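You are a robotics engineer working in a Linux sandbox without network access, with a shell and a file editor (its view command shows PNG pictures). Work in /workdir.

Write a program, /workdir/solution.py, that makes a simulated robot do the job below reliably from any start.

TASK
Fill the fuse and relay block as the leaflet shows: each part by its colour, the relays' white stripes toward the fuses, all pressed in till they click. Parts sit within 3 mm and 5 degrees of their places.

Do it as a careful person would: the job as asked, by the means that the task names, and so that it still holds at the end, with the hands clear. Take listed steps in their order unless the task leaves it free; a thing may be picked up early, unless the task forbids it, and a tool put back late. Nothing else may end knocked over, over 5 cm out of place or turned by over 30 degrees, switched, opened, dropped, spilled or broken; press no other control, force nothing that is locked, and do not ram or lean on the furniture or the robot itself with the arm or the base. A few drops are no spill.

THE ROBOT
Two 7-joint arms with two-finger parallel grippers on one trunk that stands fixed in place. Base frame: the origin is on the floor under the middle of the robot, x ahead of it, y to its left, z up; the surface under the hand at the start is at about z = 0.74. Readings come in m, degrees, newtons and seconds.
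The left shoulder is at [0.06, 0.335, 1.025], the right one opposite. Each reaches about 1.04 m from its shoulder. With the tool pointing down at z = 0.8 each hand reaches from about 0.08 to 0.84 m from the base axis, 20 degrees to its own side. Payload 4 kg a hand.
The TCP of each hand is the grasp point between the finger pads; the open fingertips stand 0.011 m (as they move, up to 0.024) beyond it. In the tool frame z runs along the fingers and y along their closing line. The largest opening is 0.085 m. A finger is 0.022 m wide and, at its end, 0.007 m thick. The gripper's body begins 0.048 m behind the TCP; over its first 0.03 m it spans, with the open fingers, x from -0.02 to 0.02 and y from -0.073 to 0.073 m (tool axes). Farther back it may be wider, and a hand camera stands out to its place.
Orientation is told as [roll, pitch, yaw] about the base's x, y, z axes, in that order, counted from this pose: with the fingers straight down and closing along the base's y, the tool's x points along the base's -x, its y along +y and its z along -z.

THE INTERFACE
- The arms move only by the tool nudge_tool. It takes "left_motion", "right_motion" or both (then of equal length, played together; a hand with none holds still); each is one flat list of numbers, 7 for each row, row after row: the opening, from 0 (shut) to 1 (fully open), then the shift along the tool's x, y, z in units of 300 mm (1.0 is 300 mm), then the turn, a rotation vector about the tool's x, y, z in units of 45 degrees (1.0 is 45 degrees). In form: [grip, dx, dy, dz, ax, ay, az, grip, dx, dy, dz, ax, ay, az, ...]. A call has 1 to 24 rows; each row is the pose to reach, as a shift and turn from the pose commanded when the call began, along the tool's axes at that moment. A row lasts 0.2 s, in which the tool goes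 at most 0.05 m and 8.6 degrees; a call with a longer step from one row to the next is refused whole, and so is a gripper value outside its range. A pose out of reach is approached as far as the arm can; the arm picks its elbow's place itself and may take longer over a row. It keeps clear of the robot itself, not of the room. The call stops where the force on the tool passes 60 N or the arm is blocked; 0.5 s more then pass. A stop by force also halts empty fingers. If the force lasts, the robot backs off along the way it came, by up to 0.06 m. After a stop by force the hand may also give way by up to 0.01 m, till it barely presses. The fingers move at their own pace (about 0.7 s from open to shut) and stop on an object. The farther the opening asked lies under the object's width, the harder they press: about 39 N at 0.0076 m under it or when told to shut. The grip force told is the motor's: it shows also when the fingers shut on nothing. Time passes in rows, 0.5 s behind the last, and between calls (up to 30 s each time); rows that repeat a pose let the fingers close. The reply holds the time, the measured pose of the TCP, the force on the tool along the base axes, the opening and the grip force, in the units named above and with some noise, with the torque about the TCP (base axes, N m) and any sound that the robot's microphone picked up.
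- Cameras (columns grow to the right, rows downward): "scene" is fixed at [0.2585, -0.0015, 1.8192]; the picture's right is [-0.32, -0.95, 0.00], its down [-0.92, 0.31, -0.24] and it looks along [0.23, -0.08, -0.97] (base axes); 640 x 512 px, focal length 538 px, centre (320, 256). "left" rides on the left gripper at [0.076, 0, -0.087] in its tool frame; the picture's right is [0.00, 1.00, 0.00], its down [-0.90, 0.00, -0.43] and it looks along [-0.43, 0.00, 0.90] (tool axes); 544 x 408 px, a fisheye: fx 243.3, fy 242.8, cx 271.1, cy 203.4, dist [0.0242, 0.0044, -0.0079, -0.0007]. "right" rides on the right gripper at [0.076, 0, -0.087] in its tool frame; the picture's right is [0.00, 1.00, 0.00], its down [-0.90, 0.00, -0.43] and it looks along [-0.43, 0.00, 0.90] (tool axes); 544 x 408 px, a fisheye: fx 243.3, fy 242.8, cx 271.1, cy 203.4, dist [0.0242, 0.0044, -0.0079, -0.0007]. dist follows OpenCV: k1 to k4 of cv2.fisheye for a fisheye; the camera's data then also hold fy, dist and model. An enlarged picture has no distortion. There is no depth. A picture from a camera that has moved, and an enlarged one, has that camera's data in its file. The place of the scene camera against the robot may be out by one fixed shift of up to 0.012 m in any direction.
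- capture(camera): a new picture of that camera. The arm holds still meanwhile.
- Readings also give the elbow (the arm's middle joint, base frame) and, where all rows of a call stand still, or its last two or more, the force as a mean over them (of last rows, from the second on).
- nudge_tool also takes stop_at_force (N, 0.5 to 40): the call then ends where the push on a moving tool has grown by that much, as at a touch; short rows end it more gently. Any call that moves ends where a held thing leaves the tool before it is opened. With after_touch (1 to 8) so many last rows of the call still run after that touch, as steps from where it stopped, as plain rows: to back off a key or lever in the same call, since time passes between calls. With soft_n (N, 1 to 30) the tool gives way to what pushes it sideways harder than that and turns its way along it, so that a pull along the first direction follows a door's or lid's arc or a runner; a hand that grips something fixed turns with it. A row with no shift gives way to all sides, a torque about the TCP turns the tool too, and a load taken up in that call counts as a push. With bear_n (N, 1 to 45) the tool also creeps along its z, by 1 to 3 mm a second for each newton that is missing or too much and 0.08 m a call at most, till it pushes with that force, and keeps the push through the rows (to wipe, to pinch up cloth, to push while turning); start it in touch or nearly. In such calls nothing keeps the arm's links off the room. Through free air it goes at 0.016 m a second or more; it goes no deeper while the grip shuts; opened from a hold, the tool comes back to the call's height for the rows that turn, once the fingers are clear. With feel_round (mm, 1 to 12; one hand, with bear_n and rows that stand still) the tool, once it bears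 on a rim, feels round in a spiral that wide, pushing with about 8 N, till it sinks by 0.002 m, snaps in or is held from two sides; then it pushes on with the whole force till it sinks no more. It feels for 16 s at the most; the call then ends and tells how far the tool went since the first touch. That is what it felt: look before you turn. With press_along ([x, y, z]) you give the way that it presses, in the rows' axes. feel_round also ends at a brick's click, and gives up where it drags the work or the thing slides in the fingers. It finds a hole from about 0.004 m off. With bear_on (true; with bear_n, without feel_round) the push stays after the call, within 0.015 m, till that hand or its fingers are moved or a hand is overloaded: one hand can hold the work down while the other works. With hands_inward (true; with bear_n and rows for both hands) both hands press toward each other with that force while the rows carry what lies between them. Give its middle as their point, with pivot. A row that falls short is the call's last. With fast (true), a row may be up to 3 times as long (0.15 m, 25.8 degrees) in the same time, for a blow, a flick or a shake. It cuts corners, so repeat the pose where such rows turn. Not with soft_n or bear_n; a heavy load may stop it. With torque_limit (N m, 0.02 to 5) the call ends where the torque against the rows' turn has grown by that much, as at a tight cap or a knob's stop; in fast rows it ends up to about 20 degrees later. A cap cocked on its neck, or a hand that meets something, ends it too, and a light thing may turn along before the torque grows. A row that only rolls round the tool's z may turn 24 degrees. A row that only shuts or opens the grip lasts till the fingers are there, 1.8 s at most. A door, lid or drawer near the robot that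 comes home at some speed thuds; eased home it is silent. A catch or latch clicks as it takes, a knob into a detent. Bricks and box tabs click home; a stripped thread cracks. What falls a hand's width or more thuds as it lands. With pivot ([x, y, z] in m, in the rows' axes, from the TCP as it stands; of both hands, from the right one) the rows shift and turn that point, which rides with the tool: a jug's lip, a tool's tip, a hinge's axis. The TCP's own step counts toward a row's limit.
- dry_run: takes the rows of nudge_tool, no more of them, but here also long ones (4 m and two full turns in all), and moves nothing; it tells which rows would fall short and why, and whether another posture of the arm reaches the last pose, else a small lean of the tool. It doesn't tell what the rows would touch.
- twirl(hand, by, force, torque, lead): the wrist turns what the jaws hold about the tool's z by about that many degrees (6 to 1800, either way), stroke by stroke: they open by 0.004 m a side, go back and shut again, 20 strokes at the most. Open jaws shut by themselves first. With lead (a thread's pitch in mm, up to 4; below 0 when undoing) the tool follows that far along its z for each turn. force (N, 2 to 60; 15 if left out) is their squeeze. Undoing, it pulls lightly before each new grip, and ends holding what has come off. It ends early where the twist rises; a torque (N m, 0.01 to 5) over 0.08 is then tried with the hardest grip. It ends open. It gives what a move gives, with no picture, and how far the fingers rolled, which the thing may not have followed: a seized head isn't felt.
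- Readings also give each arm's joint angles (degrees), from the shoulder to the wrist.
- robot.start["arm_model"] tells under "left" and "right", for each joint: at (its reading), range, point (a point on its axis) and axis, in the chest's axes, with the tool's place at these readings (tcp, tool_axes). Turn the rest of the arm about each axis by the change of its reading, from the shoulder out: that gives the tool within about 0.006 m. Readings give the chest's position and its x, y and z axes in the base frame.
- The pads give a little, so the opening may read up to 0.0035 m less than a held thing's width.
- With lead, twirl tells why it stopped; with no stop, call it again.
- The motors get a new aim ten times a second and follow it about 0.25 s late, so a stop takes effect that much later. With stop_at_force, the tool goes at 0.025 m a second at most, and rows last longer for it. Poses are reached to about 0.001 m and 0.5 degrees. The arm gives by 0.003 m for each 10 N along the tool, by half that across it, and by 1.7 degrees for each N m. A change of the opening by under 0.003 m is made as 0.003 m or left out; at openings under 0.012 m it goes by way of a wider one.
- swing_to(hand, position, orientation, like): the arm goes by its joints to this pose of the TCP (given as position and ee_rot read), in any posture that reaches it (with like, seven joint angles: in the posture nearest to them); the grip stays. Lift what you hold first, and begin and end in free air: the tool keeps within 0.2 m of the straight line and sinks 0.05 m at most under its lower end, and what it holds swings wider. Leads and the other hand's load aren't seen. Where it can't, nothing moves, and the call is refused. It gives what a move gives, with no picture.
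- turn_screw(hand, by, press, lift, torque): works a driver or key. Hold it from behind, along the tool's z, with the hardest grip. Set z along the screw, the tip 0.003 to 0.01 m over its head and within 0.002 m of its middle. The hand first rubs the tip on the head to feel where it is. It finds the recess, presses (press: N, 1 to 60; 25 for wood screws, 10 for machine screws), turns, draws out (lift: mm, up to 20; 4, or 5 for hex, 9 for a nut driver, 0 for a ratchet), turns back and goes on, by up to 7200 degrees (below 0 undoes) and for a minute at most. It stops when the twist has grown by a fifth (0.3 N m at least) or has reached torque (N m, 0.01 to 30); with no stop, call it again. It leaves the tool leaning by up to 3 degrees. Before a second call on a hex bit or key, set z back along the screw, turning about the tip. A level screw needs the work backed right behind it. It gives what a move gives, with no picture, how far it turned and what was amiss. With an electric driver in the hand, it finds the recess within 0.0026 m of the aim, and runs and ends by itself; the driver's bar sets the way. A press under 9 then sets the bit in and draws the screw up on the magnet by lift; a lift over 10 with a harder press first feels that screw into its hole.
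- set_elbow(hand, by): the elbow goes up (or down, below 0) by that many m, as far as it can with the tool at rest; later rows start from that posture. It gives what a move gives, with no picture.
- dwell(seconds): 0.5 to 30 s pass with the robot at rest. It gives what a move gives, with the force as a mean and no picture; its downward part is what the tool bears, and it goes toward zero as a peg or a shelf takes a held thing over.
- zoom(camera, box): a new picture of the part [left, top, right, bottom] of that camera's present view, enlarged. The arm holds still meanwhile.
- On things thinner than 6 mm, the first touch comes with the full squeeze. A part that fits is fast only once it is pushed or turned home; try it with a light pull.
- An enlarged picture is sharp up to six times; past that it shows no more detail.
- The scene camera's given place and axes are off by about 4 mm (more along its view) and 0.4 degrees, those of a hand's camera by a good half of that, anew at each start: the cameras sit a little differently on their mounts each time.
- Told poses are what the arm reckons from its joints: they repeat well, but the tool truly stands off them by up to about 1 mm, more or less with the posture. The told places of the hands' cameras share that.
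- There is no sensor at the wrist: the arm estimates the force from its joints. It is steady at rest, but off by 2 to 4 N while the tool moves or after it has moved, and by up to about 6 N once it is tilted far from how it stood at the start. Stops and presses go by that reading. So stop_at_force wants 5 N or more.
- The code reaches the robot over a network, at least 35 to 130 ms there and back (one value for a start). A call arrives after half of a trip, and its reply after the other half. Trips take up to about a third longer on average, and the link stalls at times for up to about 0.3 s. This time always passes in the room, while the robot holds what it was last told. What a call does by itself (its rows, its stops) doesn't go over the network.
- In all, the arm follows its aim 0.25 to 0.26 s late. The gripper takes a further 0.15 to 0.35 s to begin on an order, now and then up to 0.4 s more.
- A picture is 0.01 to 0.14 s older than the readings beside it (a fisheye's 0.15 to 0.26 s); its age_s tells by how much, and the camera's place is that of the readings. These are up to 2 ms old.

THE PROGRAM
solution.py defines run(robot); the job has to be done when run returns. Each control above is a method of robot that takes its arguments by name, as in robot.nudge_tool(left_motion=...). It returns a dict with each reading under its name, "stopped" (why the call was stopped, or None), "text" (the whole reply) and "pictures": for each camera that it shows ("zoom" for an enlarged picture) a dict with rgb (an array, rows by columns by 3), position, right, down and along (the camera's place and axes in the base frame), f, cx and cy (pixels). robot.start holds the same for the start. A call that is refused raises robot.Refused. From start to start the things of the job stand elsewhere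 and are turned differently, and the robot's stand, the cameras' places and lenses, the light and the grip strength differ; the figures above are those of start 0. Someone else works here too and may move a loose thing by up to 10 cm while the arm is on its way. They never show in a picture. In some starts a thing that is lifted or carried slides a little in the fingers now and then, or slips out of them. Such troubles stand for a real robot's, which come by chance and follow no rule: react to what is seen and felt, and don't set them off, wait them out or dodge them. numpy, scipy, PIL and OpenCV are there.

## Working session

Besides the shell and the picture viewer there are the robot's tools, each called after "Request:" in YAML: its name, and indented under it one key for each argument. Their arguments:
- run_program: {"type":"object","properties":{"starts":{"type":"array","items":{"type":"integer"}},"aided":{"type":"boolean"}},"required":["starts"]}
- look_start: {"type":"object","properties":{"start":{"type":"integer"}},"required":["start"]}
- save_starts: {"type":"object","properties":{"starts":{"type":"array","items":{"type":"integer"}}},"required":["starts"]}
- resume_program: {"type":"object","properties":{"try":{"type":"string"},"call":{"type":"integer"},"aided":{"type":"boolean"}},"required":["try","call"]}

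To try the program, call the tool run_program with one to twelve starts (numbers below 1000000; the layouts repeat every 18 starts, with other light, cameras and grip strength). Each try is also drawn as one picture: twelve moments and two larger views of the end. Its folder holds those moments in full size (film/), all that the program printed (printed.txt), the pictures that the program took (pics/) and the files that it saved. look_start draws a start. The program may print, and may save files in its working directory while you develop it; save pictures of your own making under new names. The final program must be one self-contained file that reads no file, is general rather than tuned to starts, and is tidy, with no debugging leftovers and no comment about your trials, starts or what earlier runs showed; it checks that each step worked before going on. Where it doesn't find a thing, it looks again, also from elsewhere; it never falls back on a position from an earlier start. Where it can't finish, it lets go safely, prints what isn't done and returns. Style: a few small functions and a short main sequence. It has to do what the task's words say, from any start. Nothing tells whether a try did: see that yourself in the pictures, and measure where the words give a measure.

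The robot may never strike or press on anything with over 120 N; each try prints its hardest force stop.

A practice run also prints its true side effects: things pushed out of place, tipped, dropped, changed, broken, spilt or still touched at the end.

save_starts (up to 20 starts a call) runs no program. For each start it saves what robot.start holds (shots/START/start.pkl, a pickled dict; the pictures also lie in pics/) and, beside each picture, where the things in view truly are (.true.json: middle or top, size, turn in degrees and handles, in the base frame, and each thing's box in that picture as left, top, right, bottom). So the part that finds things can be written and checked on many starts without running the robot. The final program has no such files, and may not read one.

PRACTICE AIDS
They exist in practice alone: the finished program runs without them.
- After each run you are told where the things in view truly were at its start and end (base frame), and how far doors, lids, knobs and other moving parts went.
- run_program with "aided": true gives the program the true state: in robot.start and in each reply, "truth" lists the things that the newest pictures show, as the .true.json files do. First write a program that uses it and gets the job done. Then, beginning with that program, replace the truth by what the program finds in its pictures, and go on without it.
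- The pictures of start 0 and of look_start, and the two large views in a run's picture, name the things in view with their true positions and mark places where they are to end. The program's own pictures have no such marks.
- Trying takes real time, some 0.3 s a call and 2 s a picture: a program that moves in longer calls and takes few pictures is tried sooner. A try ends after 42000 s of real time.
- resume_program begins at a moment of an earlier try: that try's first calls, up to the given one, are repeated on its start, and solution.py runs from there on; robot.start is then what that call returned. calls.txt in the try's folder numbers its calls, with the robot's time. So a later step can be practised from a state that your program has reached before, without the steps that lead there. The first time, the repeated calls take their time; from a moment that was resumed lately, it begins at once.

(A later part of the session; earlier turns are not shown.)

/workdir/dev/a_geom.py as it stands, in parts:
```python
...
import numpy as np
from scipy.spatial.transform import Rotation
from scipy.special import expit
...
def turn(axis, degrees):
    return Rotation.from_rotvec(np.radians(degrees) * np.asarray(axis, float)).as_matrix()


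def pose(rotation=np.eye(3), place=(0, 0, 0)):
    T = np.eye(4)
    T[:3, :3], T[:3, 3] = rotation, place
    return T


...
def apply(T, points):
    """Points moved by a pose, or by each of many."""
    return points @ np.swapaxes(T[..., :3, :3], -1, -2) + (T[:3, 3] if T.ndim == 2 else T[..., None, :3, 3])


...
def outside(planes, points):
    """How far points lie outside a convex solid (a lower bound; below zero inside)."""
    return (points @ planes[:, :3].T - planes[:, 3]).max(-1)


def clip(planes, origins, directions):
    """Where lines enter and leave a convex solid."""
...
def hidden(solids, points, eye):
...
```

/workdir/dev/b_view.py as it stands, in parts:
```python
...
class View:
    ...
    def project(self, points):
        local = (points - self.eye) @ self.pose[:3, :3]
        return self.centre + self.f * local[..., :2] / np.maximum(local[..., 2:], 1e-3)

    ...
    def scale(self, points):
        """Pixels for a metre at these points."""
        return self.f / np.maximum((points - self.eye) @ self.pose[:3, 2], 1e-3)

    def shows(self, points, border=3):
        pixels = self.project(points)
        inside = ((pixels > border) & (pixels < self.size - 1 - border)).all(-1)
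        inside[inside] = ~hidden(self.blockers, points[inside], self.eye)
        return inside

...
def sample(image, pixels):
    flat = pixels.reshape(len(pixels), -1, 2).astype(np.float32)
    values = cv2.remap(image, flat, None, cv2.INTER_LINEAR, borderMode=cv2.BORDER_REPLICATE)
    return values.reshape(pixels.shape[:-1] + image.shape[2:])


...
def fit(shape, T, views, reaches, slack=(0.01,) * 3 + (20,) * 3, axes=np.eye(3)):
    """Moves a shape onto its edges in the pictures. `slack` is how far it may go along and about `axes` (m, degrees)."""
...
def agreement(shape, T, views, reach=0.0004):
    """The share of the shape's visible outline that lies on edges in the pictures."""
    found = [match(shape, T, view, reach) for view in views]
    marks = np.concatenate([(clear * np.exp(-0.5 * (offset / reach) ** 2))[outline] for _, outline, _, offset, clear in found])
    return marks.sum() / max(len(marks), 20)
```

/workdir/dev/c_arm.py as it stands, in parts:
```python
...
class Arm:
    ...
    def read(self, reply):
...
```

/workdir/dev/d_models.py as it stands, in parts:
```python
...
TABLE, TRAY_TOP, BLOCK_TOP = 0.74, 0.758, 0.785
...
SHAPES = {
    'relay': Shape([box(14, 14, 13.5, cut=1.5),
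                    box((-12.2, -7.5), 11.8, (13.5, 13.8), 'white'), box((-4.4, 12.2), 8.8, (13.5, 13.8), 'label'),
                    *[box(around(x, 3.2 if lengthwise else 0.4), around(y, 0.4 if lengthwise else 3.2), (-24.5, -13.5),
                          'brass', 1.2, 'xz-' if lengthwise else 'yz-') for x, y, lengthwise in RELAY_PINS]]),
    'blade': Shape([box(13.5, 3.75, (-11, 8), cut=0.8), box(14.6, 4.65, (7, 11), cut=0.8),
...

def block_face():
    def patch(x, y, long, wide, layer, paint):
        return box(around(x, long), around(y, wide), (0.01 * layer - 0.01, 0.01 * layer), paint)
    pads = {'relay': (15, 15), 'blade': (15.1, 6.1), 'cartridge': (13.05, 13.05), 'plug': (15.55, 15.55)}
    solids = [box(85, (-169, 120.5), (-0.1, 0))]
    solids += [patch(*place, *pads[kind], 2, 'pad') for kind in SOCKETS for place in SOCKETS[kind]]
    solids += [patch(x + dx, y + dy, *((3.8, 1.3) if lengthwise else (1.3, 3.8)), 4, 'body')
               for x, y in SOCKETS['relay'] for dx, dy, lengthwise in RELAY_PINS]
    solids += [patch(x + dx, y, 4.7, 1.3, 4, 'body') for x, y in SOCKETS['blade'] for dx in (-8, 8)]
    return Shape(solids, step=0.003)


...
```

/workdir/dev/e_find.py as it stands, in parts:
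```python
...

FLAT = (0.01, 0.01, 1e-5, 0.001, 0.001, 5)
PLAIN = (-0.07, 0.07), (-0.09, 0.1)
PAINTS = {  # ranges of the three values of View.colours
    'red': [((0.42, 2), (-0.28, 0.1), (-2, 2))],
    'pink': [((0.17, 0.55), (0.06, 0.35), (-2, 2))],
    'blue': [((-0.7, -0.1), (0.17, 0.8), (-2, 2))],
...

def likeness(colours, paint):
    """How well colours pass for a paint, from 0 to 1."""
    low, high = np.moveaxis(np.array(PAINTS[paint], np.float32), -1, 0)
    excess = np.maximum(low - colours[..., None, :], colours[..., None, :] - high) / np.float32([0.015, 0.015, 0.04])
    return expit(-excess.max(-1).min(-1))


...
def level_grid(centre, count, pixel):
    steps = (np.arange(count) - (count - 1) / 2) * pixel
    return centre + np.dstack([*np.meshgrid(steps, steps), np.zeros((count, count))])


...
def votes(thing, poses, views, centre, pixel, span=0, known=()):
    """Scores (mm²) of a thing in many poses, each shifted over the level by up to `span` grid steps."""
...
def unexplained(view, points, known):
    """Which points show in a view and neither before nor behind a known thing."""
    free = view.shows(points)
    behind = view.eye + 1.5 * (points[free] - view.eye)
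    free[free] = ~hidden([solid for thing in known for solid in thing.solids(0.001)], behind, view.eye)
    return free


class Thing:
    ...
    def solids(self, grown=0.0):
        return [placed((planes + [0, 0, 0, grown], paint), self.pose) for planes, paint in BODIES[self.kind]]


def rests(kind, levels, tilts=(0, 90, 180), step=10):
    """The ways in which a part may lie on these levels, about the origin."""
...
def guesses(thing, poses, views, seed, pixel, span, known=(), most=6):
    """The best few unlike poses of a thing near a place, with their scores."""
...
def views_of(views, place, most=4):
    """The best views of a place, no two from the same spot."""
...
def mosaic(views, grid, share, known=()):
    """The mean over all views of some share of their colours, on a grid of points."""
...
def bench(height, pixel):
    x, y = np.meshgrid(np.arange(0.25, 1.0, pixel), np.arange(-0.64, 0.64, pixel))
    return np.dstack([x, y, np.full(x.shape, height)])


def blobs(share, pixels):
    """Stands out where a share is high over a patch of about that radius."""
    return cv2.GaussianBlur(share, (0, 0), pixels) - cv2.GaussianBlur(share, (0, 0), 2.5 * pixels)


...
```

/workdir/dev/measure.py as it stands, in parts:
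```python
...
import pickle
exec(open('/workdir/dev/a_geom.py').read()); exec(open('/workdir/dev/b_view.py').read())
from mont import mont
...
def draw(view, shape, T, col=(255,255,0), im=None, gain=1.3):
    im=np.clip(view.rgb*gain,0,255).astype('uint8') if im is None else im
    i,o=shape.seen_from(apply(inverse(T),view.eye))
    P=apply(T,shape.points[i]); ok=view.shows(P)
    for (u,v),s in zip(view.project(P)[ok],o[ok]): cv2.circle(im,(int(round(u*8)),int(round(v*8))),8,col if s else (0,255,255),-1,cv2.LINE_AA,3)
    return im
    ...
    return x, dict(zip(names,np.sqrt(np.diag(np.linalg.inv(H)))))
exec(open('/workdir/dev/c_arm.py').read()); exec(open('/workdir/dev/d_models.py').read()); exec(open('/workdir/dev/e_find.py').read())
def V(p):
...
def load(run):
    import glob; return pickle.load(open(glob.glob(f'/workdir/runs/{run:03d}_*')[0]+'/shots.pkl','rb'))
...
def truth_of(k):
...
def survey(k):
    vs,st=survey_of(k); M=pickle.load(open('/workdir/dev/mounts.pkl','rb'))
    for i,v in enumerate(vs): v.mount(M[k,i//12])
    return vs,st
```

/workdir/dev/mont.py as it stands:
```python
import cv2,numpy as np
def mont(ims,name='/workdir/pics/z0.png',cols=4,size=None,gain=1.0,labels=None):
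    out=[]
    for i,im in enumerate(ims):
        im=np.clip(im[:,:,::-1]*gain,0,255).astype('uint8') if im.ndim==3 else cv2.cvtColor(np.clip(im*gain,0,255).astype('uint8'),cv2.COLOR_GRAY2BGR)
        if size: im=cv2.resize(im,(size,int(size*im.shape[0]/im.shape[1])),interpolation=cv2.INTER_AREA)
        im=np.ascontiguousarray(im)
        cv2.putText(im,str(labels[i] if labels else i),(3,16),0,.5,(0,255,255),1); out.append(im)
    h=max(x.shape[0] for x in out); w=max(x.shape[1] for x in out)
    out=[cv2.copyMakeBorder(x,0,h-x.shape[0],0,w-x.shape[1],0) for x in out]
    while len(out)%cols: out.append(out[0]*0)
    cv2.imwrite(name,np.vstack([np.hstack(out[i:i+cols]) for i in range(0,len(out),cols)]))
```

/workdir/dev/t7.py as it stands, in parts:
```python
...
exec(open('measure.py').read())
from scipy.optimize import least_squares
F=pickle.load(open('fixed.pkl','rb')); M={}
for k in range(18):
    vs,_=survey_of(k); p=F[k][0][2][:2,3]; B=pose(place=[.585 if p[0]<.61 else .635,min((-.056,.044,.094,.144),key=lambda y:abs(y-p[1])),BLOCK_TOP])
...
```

```bash
cd /workdir/dev; cat > t8.py <<'E'
exec(open('measure.py').read())
for k in (4,9):
  vs,_=survey(k); g=bench(TABLE,.004).reshape(-1,3)
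  for i in range(0,24,3):
    for a,b in ((i,i+1),(i+1,i+2)):
        ok=vs[a].shows(g,10)&vs[b].shows(g,10); P=g[ok][None]
        d=(sample(vs[a].tone,vs[a].project(P))-sample(vs[b].tone,vs[b].project(P)))[0]
        print(k,a,b,np.median(d,0).round(2),d[:,1].std().round(2),vs[a].rgb.mean().round(),vs[b].rgb.mean().round(),np.percentile(vs[a].rgb,98),np.percentile(vs[b].rgb,98),vs[a].white.round(2))
E
python t8.py
```

```text
4 0 1 [-0.01 -0.01 -0.01] 0.02 166.0 206.0 218.0 221.0 [5.44 5.46 5.47]
4 1 2 [0.15 0.15 0.15] 0.01 206.0 135.0 221.0 180.0 [5.45 5.47 5.48]
4 3 4 [-0. -0. -0.] 0.01 177.0 178.0 204.0 226.0 [5.38 5.4  5.41]
4 4 5 [-0.03 -0.03 -0.03] 0.04 178.0 153.0 226.0 214.0 [5.38 5.39 5.4 ]
4 6 7 [-0.03 -0.03 -0.03] 0.01 153.0 158.0 197.0 210.0 [5.35 5.36 5.37]
4 7 8 [0.01 0.01 0.01] 0.02 158.0 159.0 210.0 224.0 [5.36 5.37 5.38]
4 9 10 [-0. -0.  0.] 0.01 174.0 132.0 204.0 207.0 [5.4  5.41 5.41]
4 10 11 [0.01 0.01 0.01] 0.07 132.0 155.0 207.0 220.0 [5.29 5.3  5.31]
4 12 13 [0.03 0.03 0.03] 0.01 114.0 146.0 162.0 154.0 [5.2  5.2  5.21]
4 13 14 [0.01 0.01 0.01] 0.0 146.0 140.0 154.0 147.0 [5.16 5.16 5.17]
4 15 16 [-0.02 -0.02 -0.02] 0.01 133.0 142.0 156.0 165.0 [5.15 5.16 5.17]
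4 16 17 [-0.03 -0.03 -0.02] 0.04 142.0 141.0 165.0 160.0 [5.16 5.17 5.18]
4 18 19 [-0.01 -0.01 -0.01] 0.01 126.0 134.0 164.0 176.0 [5.19 5.19 5.2 ]
4 19 20 [0.02 0.02 0.02] 0.02 134.0 138.0 176.0 198.0 [5.16 5.17 5.18]
4 21 22 [0.03 0.03 0.03] 0.01 129.0 98.0 164.0 155.0 [5.13 5.13 5.14]
4 22 23 [-0.02 -0.02 -0.02] 0.06 98.0 126.0 155.0 189.0 [5.02 5.02 5.04]
9 0 1 [0.05 0.05 0.05] 0.02 156.0 170.0 199.0 187.0 [5.37 5.35 5.35]
9 1 2 [-0.04 -0.04 -0.04] 0.01 170.0 160.0 187.0 186.0 [5.33 5.3  5.3 ]
9 3 4 [0.06 0.06 0.06] 0.0 180.0 164.0 206.0 202.0 [5.42 5.39 5.39]
9 4 5 [0.01 0.01 0.01] 0.04 164.0 152.0 202.0 189.0 [5.34 5.31 5.31]
9 6 7 [-0.06 -0.06 -0.06] 0.01 141.0 147.0 181.0 200.0 [5.28 5.25 5.25]
9 7 8 [0.02 0.02 0.02] 0.01 147.0 144.0 200.0 223.0 [5.31 5.28 5.28]
9 9 10 [-0.01 -0.01 -0.01] 0.01 176.0 137.0 208.0 231.0 [5.42 5.39 5.39]
9 10 11 [0.03 0.03 0.03] 0.06 137.0 154.0 231.0 238.0 [5.35 5.33 5.33]
9 12 13 [-0.01 -0.01 -0.01] 0.01 149.0 183.0 204.0 203.0 [5.29 5.31 5.36]
9 13 14 [0.05 0.05 0.05] 0.01 183.0 166.0 203.0 183.0 [5.32 5.35 5.4 ]
9 15 16 [-0.04 -0.04 -0.04] 0.01 167.0 178.0 200.0 202.0 [5.3  5.33 5.39]
9 16 17 [0.03 0.03 0.03] 0.04 178.0 165.0 202.0 193.0 [5.32 5.35 5.4 ]
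9 18 19 [0.03 0.03 0.03] 0.01 152.0 148.0 200.0 190.0 [5.3  5.33 5.39]
9 19 20 [-0.05 -0.05 -0.05] 0.02 148.0 163.0 190.0 245.0 [5.22 5.25 5.3 ]
9 21 22 [0.04 0.04 0.04] 0.01 159.0 124.0 202.0 181.0 [5.29 5.32 5.37]
9 22 23 [-0.06 -0.06 -0.06] 0.06 124.0 159.0 181.0 243.0 [5.14 5.17 5.23]
```

```bash
cd /workdir/dev; python - <<'E'
s=open('e_find.py').read()
a=s.index('def blobs(')
s=s[:a]+'''def peaks(share, grid, radius, most):
    """The places where a share stands out most over a patch of about that radius."""
    pixels = radius / (grid[0, 1, 0] - grid[0, 0, 0])
    strength = cv2.GaussianBlur(share, (0, 0), pixels) - cv2.GaussianBlur(share, (0, 0), 2.5 * pixels)
    tops = np.flatnonzero((strength == cv2.dilate(strength, np.ones((2 * int(2 * pixels) + 1,) * 2))) & (strength > 0.01))
    return grid.reshape(-1, 3)[tops[np.argsort(-strength.flat[tops])[:most]]]


def find_table(views):
    """The planes that bound the table's top."""
    grid = bench(TABLE, 0.008)
    plain = mosaic(views, grid, lambda colours: likeness(colours, 'table')) > 0.5
    labels = cv2.connectedComponents(cv2.erode(plain.astype(np.uint8), np.ones((3, 3))))[1]
    sides = ConvexHull(grid[labels == np.bincount(labels[labels > 0]).argmax()][:, :2]).equations
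    return np.column_stack([sides[:, :2], np.zeros(len(sides)), -sides[:, 2]])


def find_fixture(thing, views, table, known):
    """Finds the block, a tray or the leaflet; tells whether it did."""
    height, yaws = FIXTURES[thing.kind]
    if thing.kind == 'leaflet':
        seeds = apply(known[0].pose, np.array([[0.19, y, height - BLOCK_TOP] for y in (-0.025, 0.08, -0.13)]))
    else:
        grid = bench(height, 0.008)
        share = mosaic(views, grid, lambda colours: likeness(colours, thing.colour), known)
        seeds = peaks(share * (outside(table, grid) < 0), grid, 0.056, 3)
    for seed in seeds:
        near = [view for view in views if view.shows(level_grid(seed, 7, 0.04)).sum() > 5]
        poses, finer = np.array([pose(turn(Z, yaw), height * Z) for yaw in yaws]), []
        for _, T in guesses(thing, poses, near, seed, 0.005, 20, known, most=2) if near else ():
            poses = np.array([pose(turn(Z, yaw) @ T[:3, :3], height * Z) for yaw in np.arange(-4, 4.1, 0.5)])
            finer += guesses(thing, poses, near, T[:3, 3], 0.002, 8, known, most=1)
        if finer:
            T = max(finer, key=lambda guess: guess[0])[1]
            thing.pose = fit(SHAPES[thing.kind], T, near, [0.003, 0.002, 0.002, 0.001, 0.001], FLAT)
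            if agreement(SHAPES[thing.kind], thing.pose, near, 0.0015) > 0.5:
                return True
    return False


def level_under(points, known):
    """The height of the table, tray or block under each point."""
    levels = np.full(points.shape[:-1], TABLE)
    for thing in known:
        if thing.kind in ('tray', 'block'):
            levels[outside(thing.solids()[0][0][:4], points) < 0] = thing.pose[2, 3]
    return levels


def lookalikes(kind, T):
    """Poses in which a part's body fills the same place."""
    turns = {'relay': [turn(Z, roll) for roll in (90, 180, 270)], 'cartridge': [turn(X, 180)]}
    return np.array([T] + [T @ pose(R) for R in turns.get(kind, ())])


def sharpen(part, starts, views, known, slack):
    """Fits a part from some starting poses; gives the best score and its pose."""
    shape = SHAPES[part.kind]
    poses = np.concatenate([lookalikes(part.kind, fit(shape, T, views, [0.002, 0.0012, 0.0008], slack)) for T in starts])
    scores = votes(part, poses, views, starts[0][:3, 3], 0.0007, known=known)[:, 0]
    return scores.max(), fit(shape, poses[scores.argmax()], views, [0.0008, 0.0005, 0.0004], slack)


def locate(part, views, seed, known, span=0.016):
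    """The best score and pose of a part near a place: lying, standing or, failing that, leaning."""
    levels = np.unique(level_under(level_grid(seed, 3, span), known))
    found = []
    for tilts, slack in ((0, 90, 180), LYING), ((35, 65, 115, 145), LEANING):
        starts = guesses(part, rests(part.kind, levels, tilts), views, seed, 0.002, int(span / 0.002), known)
        found.append(sharpen(part, [T for _, T in starts], views, known, slack))
        if agreement(SHAPES[part.kind], found[0][1], views) > 0.7:
            break
    return max(found, key=lambda guess: guess[0])


def find_parts(parts, views, table, known, log=None):
    """Gives a pose to each of these parts that shows in the views."""
    grid, known = bench(TABLE + 0.014, 0.003), list(known)
    for colour, clues in CLUES.items():
        group = [part for part in parts if part.colour == colour]
        if not group:
            continue
        masks = [thing for thing in known if thing.kind != 'tray']
        share = mosaic(views, grid, lambda colours: sum(likeness(colours, paint) for paint in clues), masks)
        for seed in peaks(share * (outside(table, grid) < 0), grid, 0.009, len(group) + 2):
            near = views_of(views, seed)
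            kinds = {part.kind: part for part in group if part.pose is None}
            if near and kinds:
                score, T, part = max(((*locate(part, near, seed, known), part) for part in kinds.values()), key=lambda guess: guess[0])
                a = agreement(SHAPES[part.kind], T, near)
                if log is not None: log.append((part.kind, colour, score, a, T, seed, near))
                if a > 0.4 and score > 60:
                    part.pose = T
                    known.append(part)
'''
s=s.replace('''FLAT = (0.01, 0.01, 1e-5, 0.001, 0.001, 5)
''','''FLAT = (0.01, 0.01, 1e-5, 0.001, 0.001, 5)
LYING = (0.005, 0.005, 0.0003, 1, 1, 10)
LEANING = (0.005, 0.005, 0.003, 10, 10, 10)
FIXTURES = {'block': (BLOCK_TOP, range(0, 360, 5)), 'tray': (TRAY_TOP, range(0, 90, 5)), 'leaflet': (TABLE, range(-20, 21))}
''').replace('''

def likeness''','''CLUES = {colour: [colour] for colour in ('blue', 'green', 'pink', 'orange', 'yellow', 'red', 'brown', 'black')}
CLUES.update(grey=['black', 'brass'], white=['white', 'red', 'yellow'])


def likeness''').replace('''    behind = view.eye + 1.5 * (points[free] - view.eye)
    free[free] = ~hidden([solid for thing in known for solid in thing.solids(0.001)], behind, view.eye)
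''','''    behind = view.eye + 1.5 * (points[free] - view.eye)
    free[free] = ~hidden([solid for thing in known if thing.kind != 'tray' for solid in thing.solids(0.001)], behind, view.eye)
''')
open('e_find.py','w').write(s)
s=open('a_geom.py').read()
s=s.replace('from scipy.spatial.transform','from scipy.optimize import least_squares\nfrom scipy.spatial import ConvexHull\nfrom scipy.spatial.transform')
open('a_geom.py','w').write(s)
E
python - <<'E'
s=open('/workdir/dev/e_find.py').read()
s=s.replace("for thing in known if thing.kind != 'tray' for solid in thing.solids(0.001)","for thing in known for solid in thing.solids(0.001)")
s=s.replace('''    levels = np.unique(level_under(level_grid(seed, 3, span), known))
    found = []
''','''    levels = np.unique(level_under(level_grid(seed, 3, span), known))
    known, found = [thing for thing in known if thing.kind != 'tray'], []
''')
open('/workdir/dev/e_find.py','w').write(s)
E
cat >> d_models.py <<'E'
E
python - <<'E'
s=open('/workdir/dev/d_models.py').read()
s=s.replace('''

def block_face''','''PLAN = {
    'relay': ['black', 'blue', 'grey', 'black', 'blue'],
    'blade': ['yellow', 'red', 'green', 'orange', 'yellow', 'blue'],
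    'cartridge': ['green', 'pink', 'yellow', 'pink', 'red'],
    'plug': ['white', 'brown'],
}


def block_face''')
open('/workdir/dev/d_models.py','w').write(s)
E
cat > t1.py <<'E'
exec(open('measure.py').read())
import time
out={}
for k in range(18):
    vs,_=survey(k); things=[]; print(k,end=' '); t0=time.time(); table=find_table(vs)
    for kind,colour in (('block','black'),('tray','tan'),('tray','tan'),('leaflet','white')):
        t=Thing(kind,colour); a=find_fixture(t,vs,table,things); things.append(t)
        print(kind[0],t.pose[:2,3].round(4),round(np.degrees(np.arctan2(t.pose[1,0],t.pose[0,0])),1),a*1,end=' | ')
    print([round(-outside(table,np.array(p)),2) for p in ((.3,0,0),(.4,.55,0),(.4,-.55,0),(.9,.55,0),(.9,-.55,0))],round(time.time()-t0,1))
    out[k]=[(t.kind,t.colour,t.pose) for t in things],table
pickle.dump(out,open('fixed2.pkl','wb'))
E
python t1.py | sed 's/np.float64//g'
```

```text
0 b [ 0.585 -0.056] 0.0 1 | t [ 0.5359 -0.3869] 6.5 1 | t [0.5916 0.1901] 88.8 1 | l [ 0.7676 -0.0557] -0.5 1 | [(0.05), (-0.02), (0.09), (0.07), (0.07)] 5.3
1 b [0.5851 0.144 ] -0.1 1 | t [ 0.5468 -0.1562] 89.7 1 | t [0.5618 0.4203] 89.0 1 | l [0.7788 0.1459] 5.2 1 | [(0.05), (0.08), (-0.03), (0.08), (-0.03)] 6.2
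2 b [0.585 0.094] 0.0 1 | t [ 0.6034 -0.2029] 84.2 1 | t [0.5851 0.3553] 90.0 1 | l [ 0.7249 -0.0162] -1.0 1 | [(0.05), (0.08), (0.02), (0.08), (0.03)] 5.2
3 b [0.585 0.094] -0.0 1 | t [ 0.5163 -0.1931] 3.7 1 | t [0.5855 0.3549] 90.0 1 | l [0.7873 0.0991] 0.5 1 | [(0.05), (0.08), (0.02), (0.07), (0.03)] 4.9
4 b [0.635 0.044] 0.0 1 | t [ 0.6347 -0.2652] 89.9 1 | t [0.6098 0.2833] 5.7 1 | l [0.8398 0.0292] 3.1 1 | [(0.03), (0.08), (0.07), (0.07), (0.06)] 4.6
5 b [0.585 0.044] 0.0 1 | t [ 0.585 -0.265] 90.0 1 | t [0.5764 0.328 ] 3.6 1 | l [ 0.7454 -0.0807] 3.7 1 | [(0.05), (0.08), (0.07), (0.07), (0.07)] 5.7
6 b [ 0.585 -0.056] 0.0 1 | t [ 0.5853 -0.3653] 90.0 1 | t [0.585  0.2049] 90.1 1 | l [ 0.7594 -0.0171] -2.3 1 | [(0.05), (0.01), (0.09), (0.01), (0.07)] 5.5
7 b [0.635 0.044] 0.0 1 | t [ 0.6349 -0.2651] 90.0 1 | t [0.5965 0.2862] 9.8 1 | l [0.844  0.1002] -4.5 1 | [(0.03), (0.08), (0.07), (0.07), (0.07)] 4.8
8 b [ 0.585 -0.056] -0.0 1 | t [ 0.5851 -0.3654] 90.0 1 | t [0.5854 0.2051] 90.1 1 | l [ 0.756  -0.0701] -2.5 1 | [(0.05), (-0.03), (0.09), (0.07), (0.06)] 5.4
9 b [0.635 0.044] 0.0 1 | t [ 0.635  -0.2651] 90.0 1 | t [0.6415 0.3318] 90.9 1 | l [ 0.819  -0.0561] 3.7 1 | [(0.03), (0.08), (0.07), (0.07), (0.06)] 4.9
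10 b [ 0.585 -0.056] 0.0 1 | t [ 0.5845 -0.3649] 90.0 1 | t [0.5852 0.2051] 90.0 1 | l [ 0.7875 -0.1202] -2.9 1 | [(0.05), (-0.02), (0.09), (0.07), (0.06)] 5.4
11 b [0.635 0.094] 0.0 1 | t [ 0.5876 -0.1863] 18.1 1 | t [0.6349 0.3549] 90.0 1 | l [0.8443 0.144 ] 1.4 1 | [(0.03), (0.08), (0.02), (0.07), (0.02)] 5.2
12 b [0.585  0.0441] 0.0 1 | t [ 0.484  -0.2802] 88.7 1 | t [0.5542 0.3298] 84.8 1 | l [ 0.7794 -0.0519] -4.2 1 | [(0.05), (0.08), (0.07), (0.08), (0.07)] 5.6
13 b [ 0.585 -0.056] -0.0 1 | t [ 0.5852 -0.3652] 90.0 1 | t [0.5851 0.2049] 90.1 1 | l [ 0.7318 -0.1423] -0.3 1 | [(0.05), (0.03), (0.09), (0.07), (0.07)] 5.6
14 b [0.635 0.044] 0.0 1 | t [ 0.6298 -0.2581] 4.3 1 | t [0.6833 0.3472] 11.8 1 | l [0.8366 0.0094] 2.0 1 | [(0.03), (0.08), (0.07), (0.07), (0.07)] 4.7
15 b [0.585 0.044] 0.0 1 | t [ 0.5852 -0.2651] 90.0 1 | t [0.5849 0.305 ] 90.0 1 | l [0.789  0.0979] -4.2 1 | [(0.05), (0.08), (0.07), (0.07), (0.06)] 5.2
16 b [0.585 0.044] 0.0 1 | t [ 0.5849 -0.265 ] 90.0 1 | t [0.531  0.2883] 77.8 1 | l [ 0.7833 -0.0378] -7.5 1 | [(0.05), (0.08), (0.07), (0.08), (0.07)] 6.0
17 b [0.585 0.094] -0.0 1 | t [ 0.5844 -0.2153] 90.0 1 | t [0.5854 0.3548] 90.0 1 | l [0.7806 0.1637] -2.2 1 | [(0.05), (0.08), (0.02), (0.07), (0.03)] 5.1
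```

```bash
cd /workdir/dev; cat > t9.py <<'E'
exec(open('measure.py').read())
import time,sys
F=pickle.load(open('fixed2.pkl','rb'))
def middle(p):
    c=apply(p.pose,SHAPES[p.kind].corners); lo,hi=SHAPES[p.kind].corners.min(0),SHAPES[p.kind].corners.max(0); return apply(p.pose,(lo+hi)/2)
for k in map(int,sys.argv[1:]):
    vs,_=survey(k); known=[Thing(*t) for t in F[k][0]]; t0=time.time(); log=[]
    parts=[Thing(kind,c) for kind in PLAN for c in PLAN[kind]]
    find_parts(parts,vs,F[k][1],known,log)
    bad=[]; errs=[]
    for t in truth_of(k):
        c=[p for p in parts if p.pose is not None and (p.kind,p.colour)==(t['kind'],t['colour'])]
        p=min(c,key=lambda p:np.linalg.norm(middle(p)-t['centre'])) if c else None
        if p is None: bad.append(f"MISS {t['colour']} {t['kind']}"); continue
        e=(middle(p)-t['centre'])*1e3; tilt=np.degrees(np.arccos(p.pose[2,2])); errs.append(np.linalg.norm(e))
        if np.linalg.norm(e)>2 or abs(tilt-t['tilt'])>6: bad.append(f"{p} {e.round(1)} tilt {tilt:.0f}/{t['tilt']:.0f}")
    bad+=[f'MISS {p}' for p in parts if p.pose is None and p.kind=='plug']
    print(k,round(time.time()-t0),'s med',round(np.median(errs),1),bad)
    print('   ',' '.join(f"{l[1][:3]}{l[0][0]}:{l[2]:.0f}/{l[3]:.2f}" for l in log),flush=True)
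    pickle.dump([(p.kind,p.colour,p.pose) for p in parts],open(f'/tmp/parts{k}.pkl','wb'))
    ims=[]
    for kind,colour,score,a,T,seed,near in log:
        v=near[0]; im=draw(v,SHAPES[kind],T); c=v.project(T[:3,3]).astype(int); r=int(.032*v.scale(T[:3,3]))
        im=cv2.copyMakeBorder(im,r,r,r,r,0); c=c.clip(0,543); ims.append(cv2.resize(im[c[1]:c[1]+2*r,c[0]:c[0]+2*r],(150,150),interpolation=cv2.INTER_CUBIC))
    pickle.dump(ims,open(f'/tmp/ims{k}.pkl','wb'))
E
export OMP_NUM_THREADS=1 OPENBLAS_NUM_THREADS=1; (python t9.py 0 1 2 3 4 5 6 7 8 > /tmp/a.txt 2>&1 & python t9.py 9 10 11 12 13 14 15 16 17 > /tmp/b.txt 2>&1; wait); cat /tmp/a.txt /tmp/b.txt
```

```text
0 31 s med 0.7 ['black relay [  98.4 -179.3   11.9] tilt 0/90', 'MISS grey relay', 'MISS yellow cartridge']
    blur:784/0.57 blub:612/0.58 blur:857/0.64 greb:612/0.54 grec:551/0.73 pinc:593/0.63 pinc:554/0.67 orab:353/0.51 yelb:656/0.73 yelb:496/0.29 yelb:358/0.53 yelc:-67/0.35 yelc:36/0.26 redb:653/0.66 redc:567/0.59 brop:540/0.55 blar:585/0.16 blar:326/0.36 blar:62/0.09 blar:798/0.56 grer:77/0.06 grer:2/0.11 grer:-51/0.05 whip:71/0.24 whip:754/0.68
1 27 s med 0.6 ['MISS grey relay', 'MISS brown plug']
    blur:1025/0.57 blur:685/0.61 blub:310/0.71 greb:621/0.53 grec:581/0.78 pinc:524/0.67 pinc:498/0.72 orab:609/0.74 yelb:655/0.51 yelc:440/0.71 yelb:418/0.65 redb:576/0.55 redc:473/0.72 brop:654/0.39 brop:136/0.15 brop:-52/0.11 blar:1014/0.54 blar:596/0.47 grer:-166/0.10 grer:-133/0.06 grer:14/0.02 whip:927/0.67
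2 29 s med 0.7 ['MISS grey relay']
    blur:1094/0.69 blur:1143/0.73 blub:327/0.61 grec:595/0.62 greb:341/0.54 pinc:552/0.70 pinc:523/0.75 orab:528/0.56 yelc:525/0.81 yelb:285/0.44 yelb:256/0.52 redc:624/0.72 redb:421/0.51 brop:654/0.49 blar:985/0.56 blar:764/0.69 grer:118/0.18 grer:106/0.05 grer:122/0.23 whip:906/0.65
3 27 s med 0.8 ['MISS grey relay', 'MISS yellow cartridge']
    blur:1013/0.59 blur:979/0.58 blub:672/0.65 greb:662/0.62 grec:650/0.77 pinc:564/0.72 pinc:557/0.52 orab:533/0.74 yelb:634/0.66 yelb:606/0.21 yelb:336/0.59 yelc:-87/0.39 yelc:-61/0.10 redb:620/0.43 redc:359/0.61 brop:1067/0.64 blar:960/0.55 blar:886/0.49 grer:-243/0.09 grer:-141/0.28 grer:-149/0.06 whip:843/0.56
4 29 s med 0.9 ['black relay [141.4 -76.7 -12.4] tilt 90/0', 'MISS grey relay']
    blur:1004/0.68 blur:1160/0.67 blub:675/0.56 greb:560/0.51 grec:559/0.80 pinc:599/0.79 pinc:523/0.65 orab:576/0.70 yelb:619/0.53 yelc:543/0.72 yelb:454/0.47 redb:584/0.59 redc:419/0.67 brop:1010/0.64 blar:1056/0.64 blar:147/0.06 blar:107/0.17 blar:3/0.21 grer:32/0.05 grer:-51/0.21 grer:168/0.28 whip:977/0.71
5 27 s med 0.7 ['blue relay [   6.9 -111.6    0.6] tilt 0/0', 'MISS grey relay', 'MISS orange blade', 'MISS white plug']
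    blub:655/0.61 blur:853/0.61 blur:636/0.39 grec:614/0.72 greb:254/0.54 pinc:605/0.77 pinc:474/0.57 orab:398/0.39 yelb:638/0.64 yelc:551/0.65 yelb:405/0.46 redb:626/0.55 redc:560/0.63 brop:994/0.62 blar:652/0.42 blar:377/0.46 grer:-161/0.09 grer:-133/0.08 grer:57/0.25 whip:725/0.39 whip:75/0.06 whip:81/0.04
6 29 s med 0.6 ['MISS grey relay']
    blur:778/0.46 blur:1060/0.65 blub:382/0.56 grec:632/0.73 greb:359/0.53 pinc:508/0.79 pinc:556/0.63 orab:623/0.75 yelc:602/0.81 yelb:282/0.52 yelb:273/0.48 redb:622/0.56 redc:506/0.67 brop:1183/0.59 blar:707/0.61 blar:66/0.04 blar:807/0.70 grer:-88/0.08 grer:-168/0.11 grer:-98/0.04 whip:772/0.55
7 31 s med 0.7 ['MISS grey relay']
    blur:919/0.52 blur:1095/0.53 blub:342/0.62 greb:703/0.62 grec:498/0.63 pinc:576/0.66 pinc:319/0.44 orab:652/0.74 yelc:594/0.67 yelb:445/0.53 yelb:464/0.53 redc:593/0.78 redb:458/0.55 brop:917/0.63 blar:1140/0.57 blar:109/0.16 blar:398/0.61 grer:4/0.07 grer:-91/0.09 grer:-217/0.07 whip:941/0.65
8 26 s med 0.6 ['MISS grey relay']
    blub:555/0.56 blur:907/0.53 blur:936/0.73 grec:627/0.66 greb:436/0.56 pinc:618/0.64 pinc:515/0.74 orab:319/0.42 yelc:496/0.56 yelb:305/0.53 yelb:306/0.52 redb:527/0.42 redc:538/0.70 brop:374/0.55 blar:1005/0.37 blar:705/0.46 blar:809/0.59 grer:143/0.04 grer:-26/0.05 grer:131/0.05 whip:896/0.50
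9 31 s med 0.7 ['MISS grey relay']
    blur:1002/0.78 blur:1307/0.63 blub:278/0.61 greb:671/0.55 grec:571/0.55 pinc:556/0.75 pinc:458/0.60 orab:640/0.66 yelc:523/0.65 yelb:663/0.65 yelb:467/0.54 redb:723/0.56 redc:552/0.81 brop:1129/0.58 blar:820/0.69 blar:436/0.68 grer:-80/0.14 grer:-67/0.08 grer:-176/0.07 whip:982/0.81
10 27 s med 0.7 ['grey relay [374.2 375.5  -4.5] tilt 122/0', 'MISS red cartridge']
    blur:1035/0.62 blur:1208/0.61 blub:412/0.48 greb:603/0.57 grec:555/0.68 pinc:585/0.62 pinc:540/0.73 orab:618/0.62 yelb:673/0.67 yelc:566/0.68 yelb:263/0.47 redb:501/0.36 redb:363/0.62 redc:-76/0.11 redc:-67/0.23 brop:1081/0.64 blar:467/0.51 blar:696/0.32 blar:393/0.14 blar:810/0.69 grer:135/0.60 whip:907/0.68
11 27 s med 0.6 ['MISS grey relay', 'red blade [-1.9  0.1  0.8] tilt 90/90']
    blur:1126/0.72 blur:1144/0.62 blub:282/0.60 greb:622/0.48 grec:588/0.66 pinc:483/0.53 pinc:523/0.85 orab:461/0.53 yelc:467/0.55 yelb:395/0.53 yelb:399/0.55 redb:607/0.44 redc:566/0.75 brop:1098/0.68 blar:162/0.17 blar:802/0.71 blar:565/0.73 grer:109/0.25 grer:138/0.05 grer:61/0.13 whip:738/0.63
12 33 s med 0.7 ['MISS grey relay', 'MISS red blade']
    blur:1119/0.69 blur:1200/0.66 blub:633/0.61 greb:622/0.56 grec:448/0.66 pinc:571/0.47 pinc:524/0.60 orab:352/0.51 yelc:611/0.68 yelb:403/0.42 yelb:373/0.55 redb:584/0.40 redc:584/0.58 redb:-29/0.17 redb:-9/0.26 brop:931/0.53 blar:59/0.10 blar:722/0.58 blar:469/0.48 grer:81/0.11 grer:-114/0.05 grer:223/0.30 whip:-64/0.13 whip:986/0.75
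13 27 s med 0.7 ['black relay [  63.6 -129.2   -0.6] tilt 88/90', 'MISS grey relay', 'pink cartridge [ -64.5 -400.9  -10.1] tilt 179/90']
    blur:1145/0.56 blub:643/0.55 blur:801/0.65 greb:678/0.58 grec:547/0.68 pinc:484/0.35 pinc:391/0.78 orab:600/0.48 yelb:596/0.61 yelc:513/0.48 yelb:302/0.51 redc:621/0.74 redb:567/0.49 brop:992/0.63 blar:941/0.54 blar:540/0.37 blar:742/0.31 blar:118/0.13 grer:561/0.37 grer:-34/0.07 grer:195/0.10 whip:768/0.63
14 28 s med 0.6 ['MISS grey relay', 'pink cartridge [-0.5 -0.  -2.1] tilt 132/125']
    blur:1160/0.64 blur:1015/0.73 blub:372/0.62 grec:413/0.62 greb:367/0.56 pinc:444/0.43 pinc:570/0.70 orab:629/0.69 yelc:586/0.70 yelb:437/0.52 yelb:419/0.46 redb:628/0.59 redc:470/0.65 brop:1007/0.69 blar:793/0.75 blar:547/0.58 grer:126/0.04 grer:63/0.07 grer:83/0.07 whip:890/0.71
15 28 s med 0.7 ['MISS grey relay', 'pink cartridge [-0.1  0.9  4.3] tilt 98/90']
    blur:826/0.50 blub:602/0.44 blur:705/0.64 greb:602/0.57 grec:525/0.68 pinc:504/0.64 pinc:475/0.66 orab:463/0.50 yelc:565/0.63 yelb:465/0.49 yelb:454/0.53 redc:595/0.74 redb:657/0.64 brop:1030/0.60 blar:900/0.53 blar:80/0.09 blar:801/0.65 grer:-142/0.17 grer:-101/0.07 grer:-116/0.09 whip:644/0.56
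16 27 s med 0.6 ['MISS grey relay', 'pink cartridge [  19.9 -382.9    7.5] tilt 90/69']
    blur:841/0.51 blub:631/0.64 blur:630/0.84 greb:489/0.47 grec:464/0.56 pinc:344/0.31 pinc:521/0.58 orab:631/0.71 yelc:617/0.69 yelb:674/0.65 yelb:453/0.59 redb:549/0.51 redc:589/0.77 brop:667/0.66 blar:898/0.56 blar:1280/0.59 grer:-152/0.30 grer:-48/0.07 grer:104/0.10 whip:972/0.79
17 29 s med 0.9 ['MISS grey relay', 'yellow blade [200.4   4.7 -18.5] tilt 90/0']
    blur:1059/0.71 blur:1091/0.69 blub:707/0.73 greb:684/0.64 grec:520/0.67 pinc:536/0.63 pinc:533/0.62 orab:379/0.63 yelb:617/0.53 yelc:504/0.74 yelb:378/0.39 yelb:-31/0.21 yelb:-33/0.34 redc:568/0.70 redb:670/0.54 brop:925/0.62 blar:1117/0.63 blar:774/0.71 grer:-78/0.10 grer:-120/0.08 grer:-101/0.30 whip:779/0.68
```

```bash
cd /workdir/dev; cat > v9.py <<'E'
import pickle,sys
from mont import mont
ims=[]
for k in sys.argv[1:]:
    a=pickle.load(open(f'/tmp/ims{k}.pkl','rb')); ims+=a+[a[0]*0]*(-len(a)%13)
mont(ims,cols=13)
E
python v9.py 0 5 10 13 16
```

```text
(no output)
```

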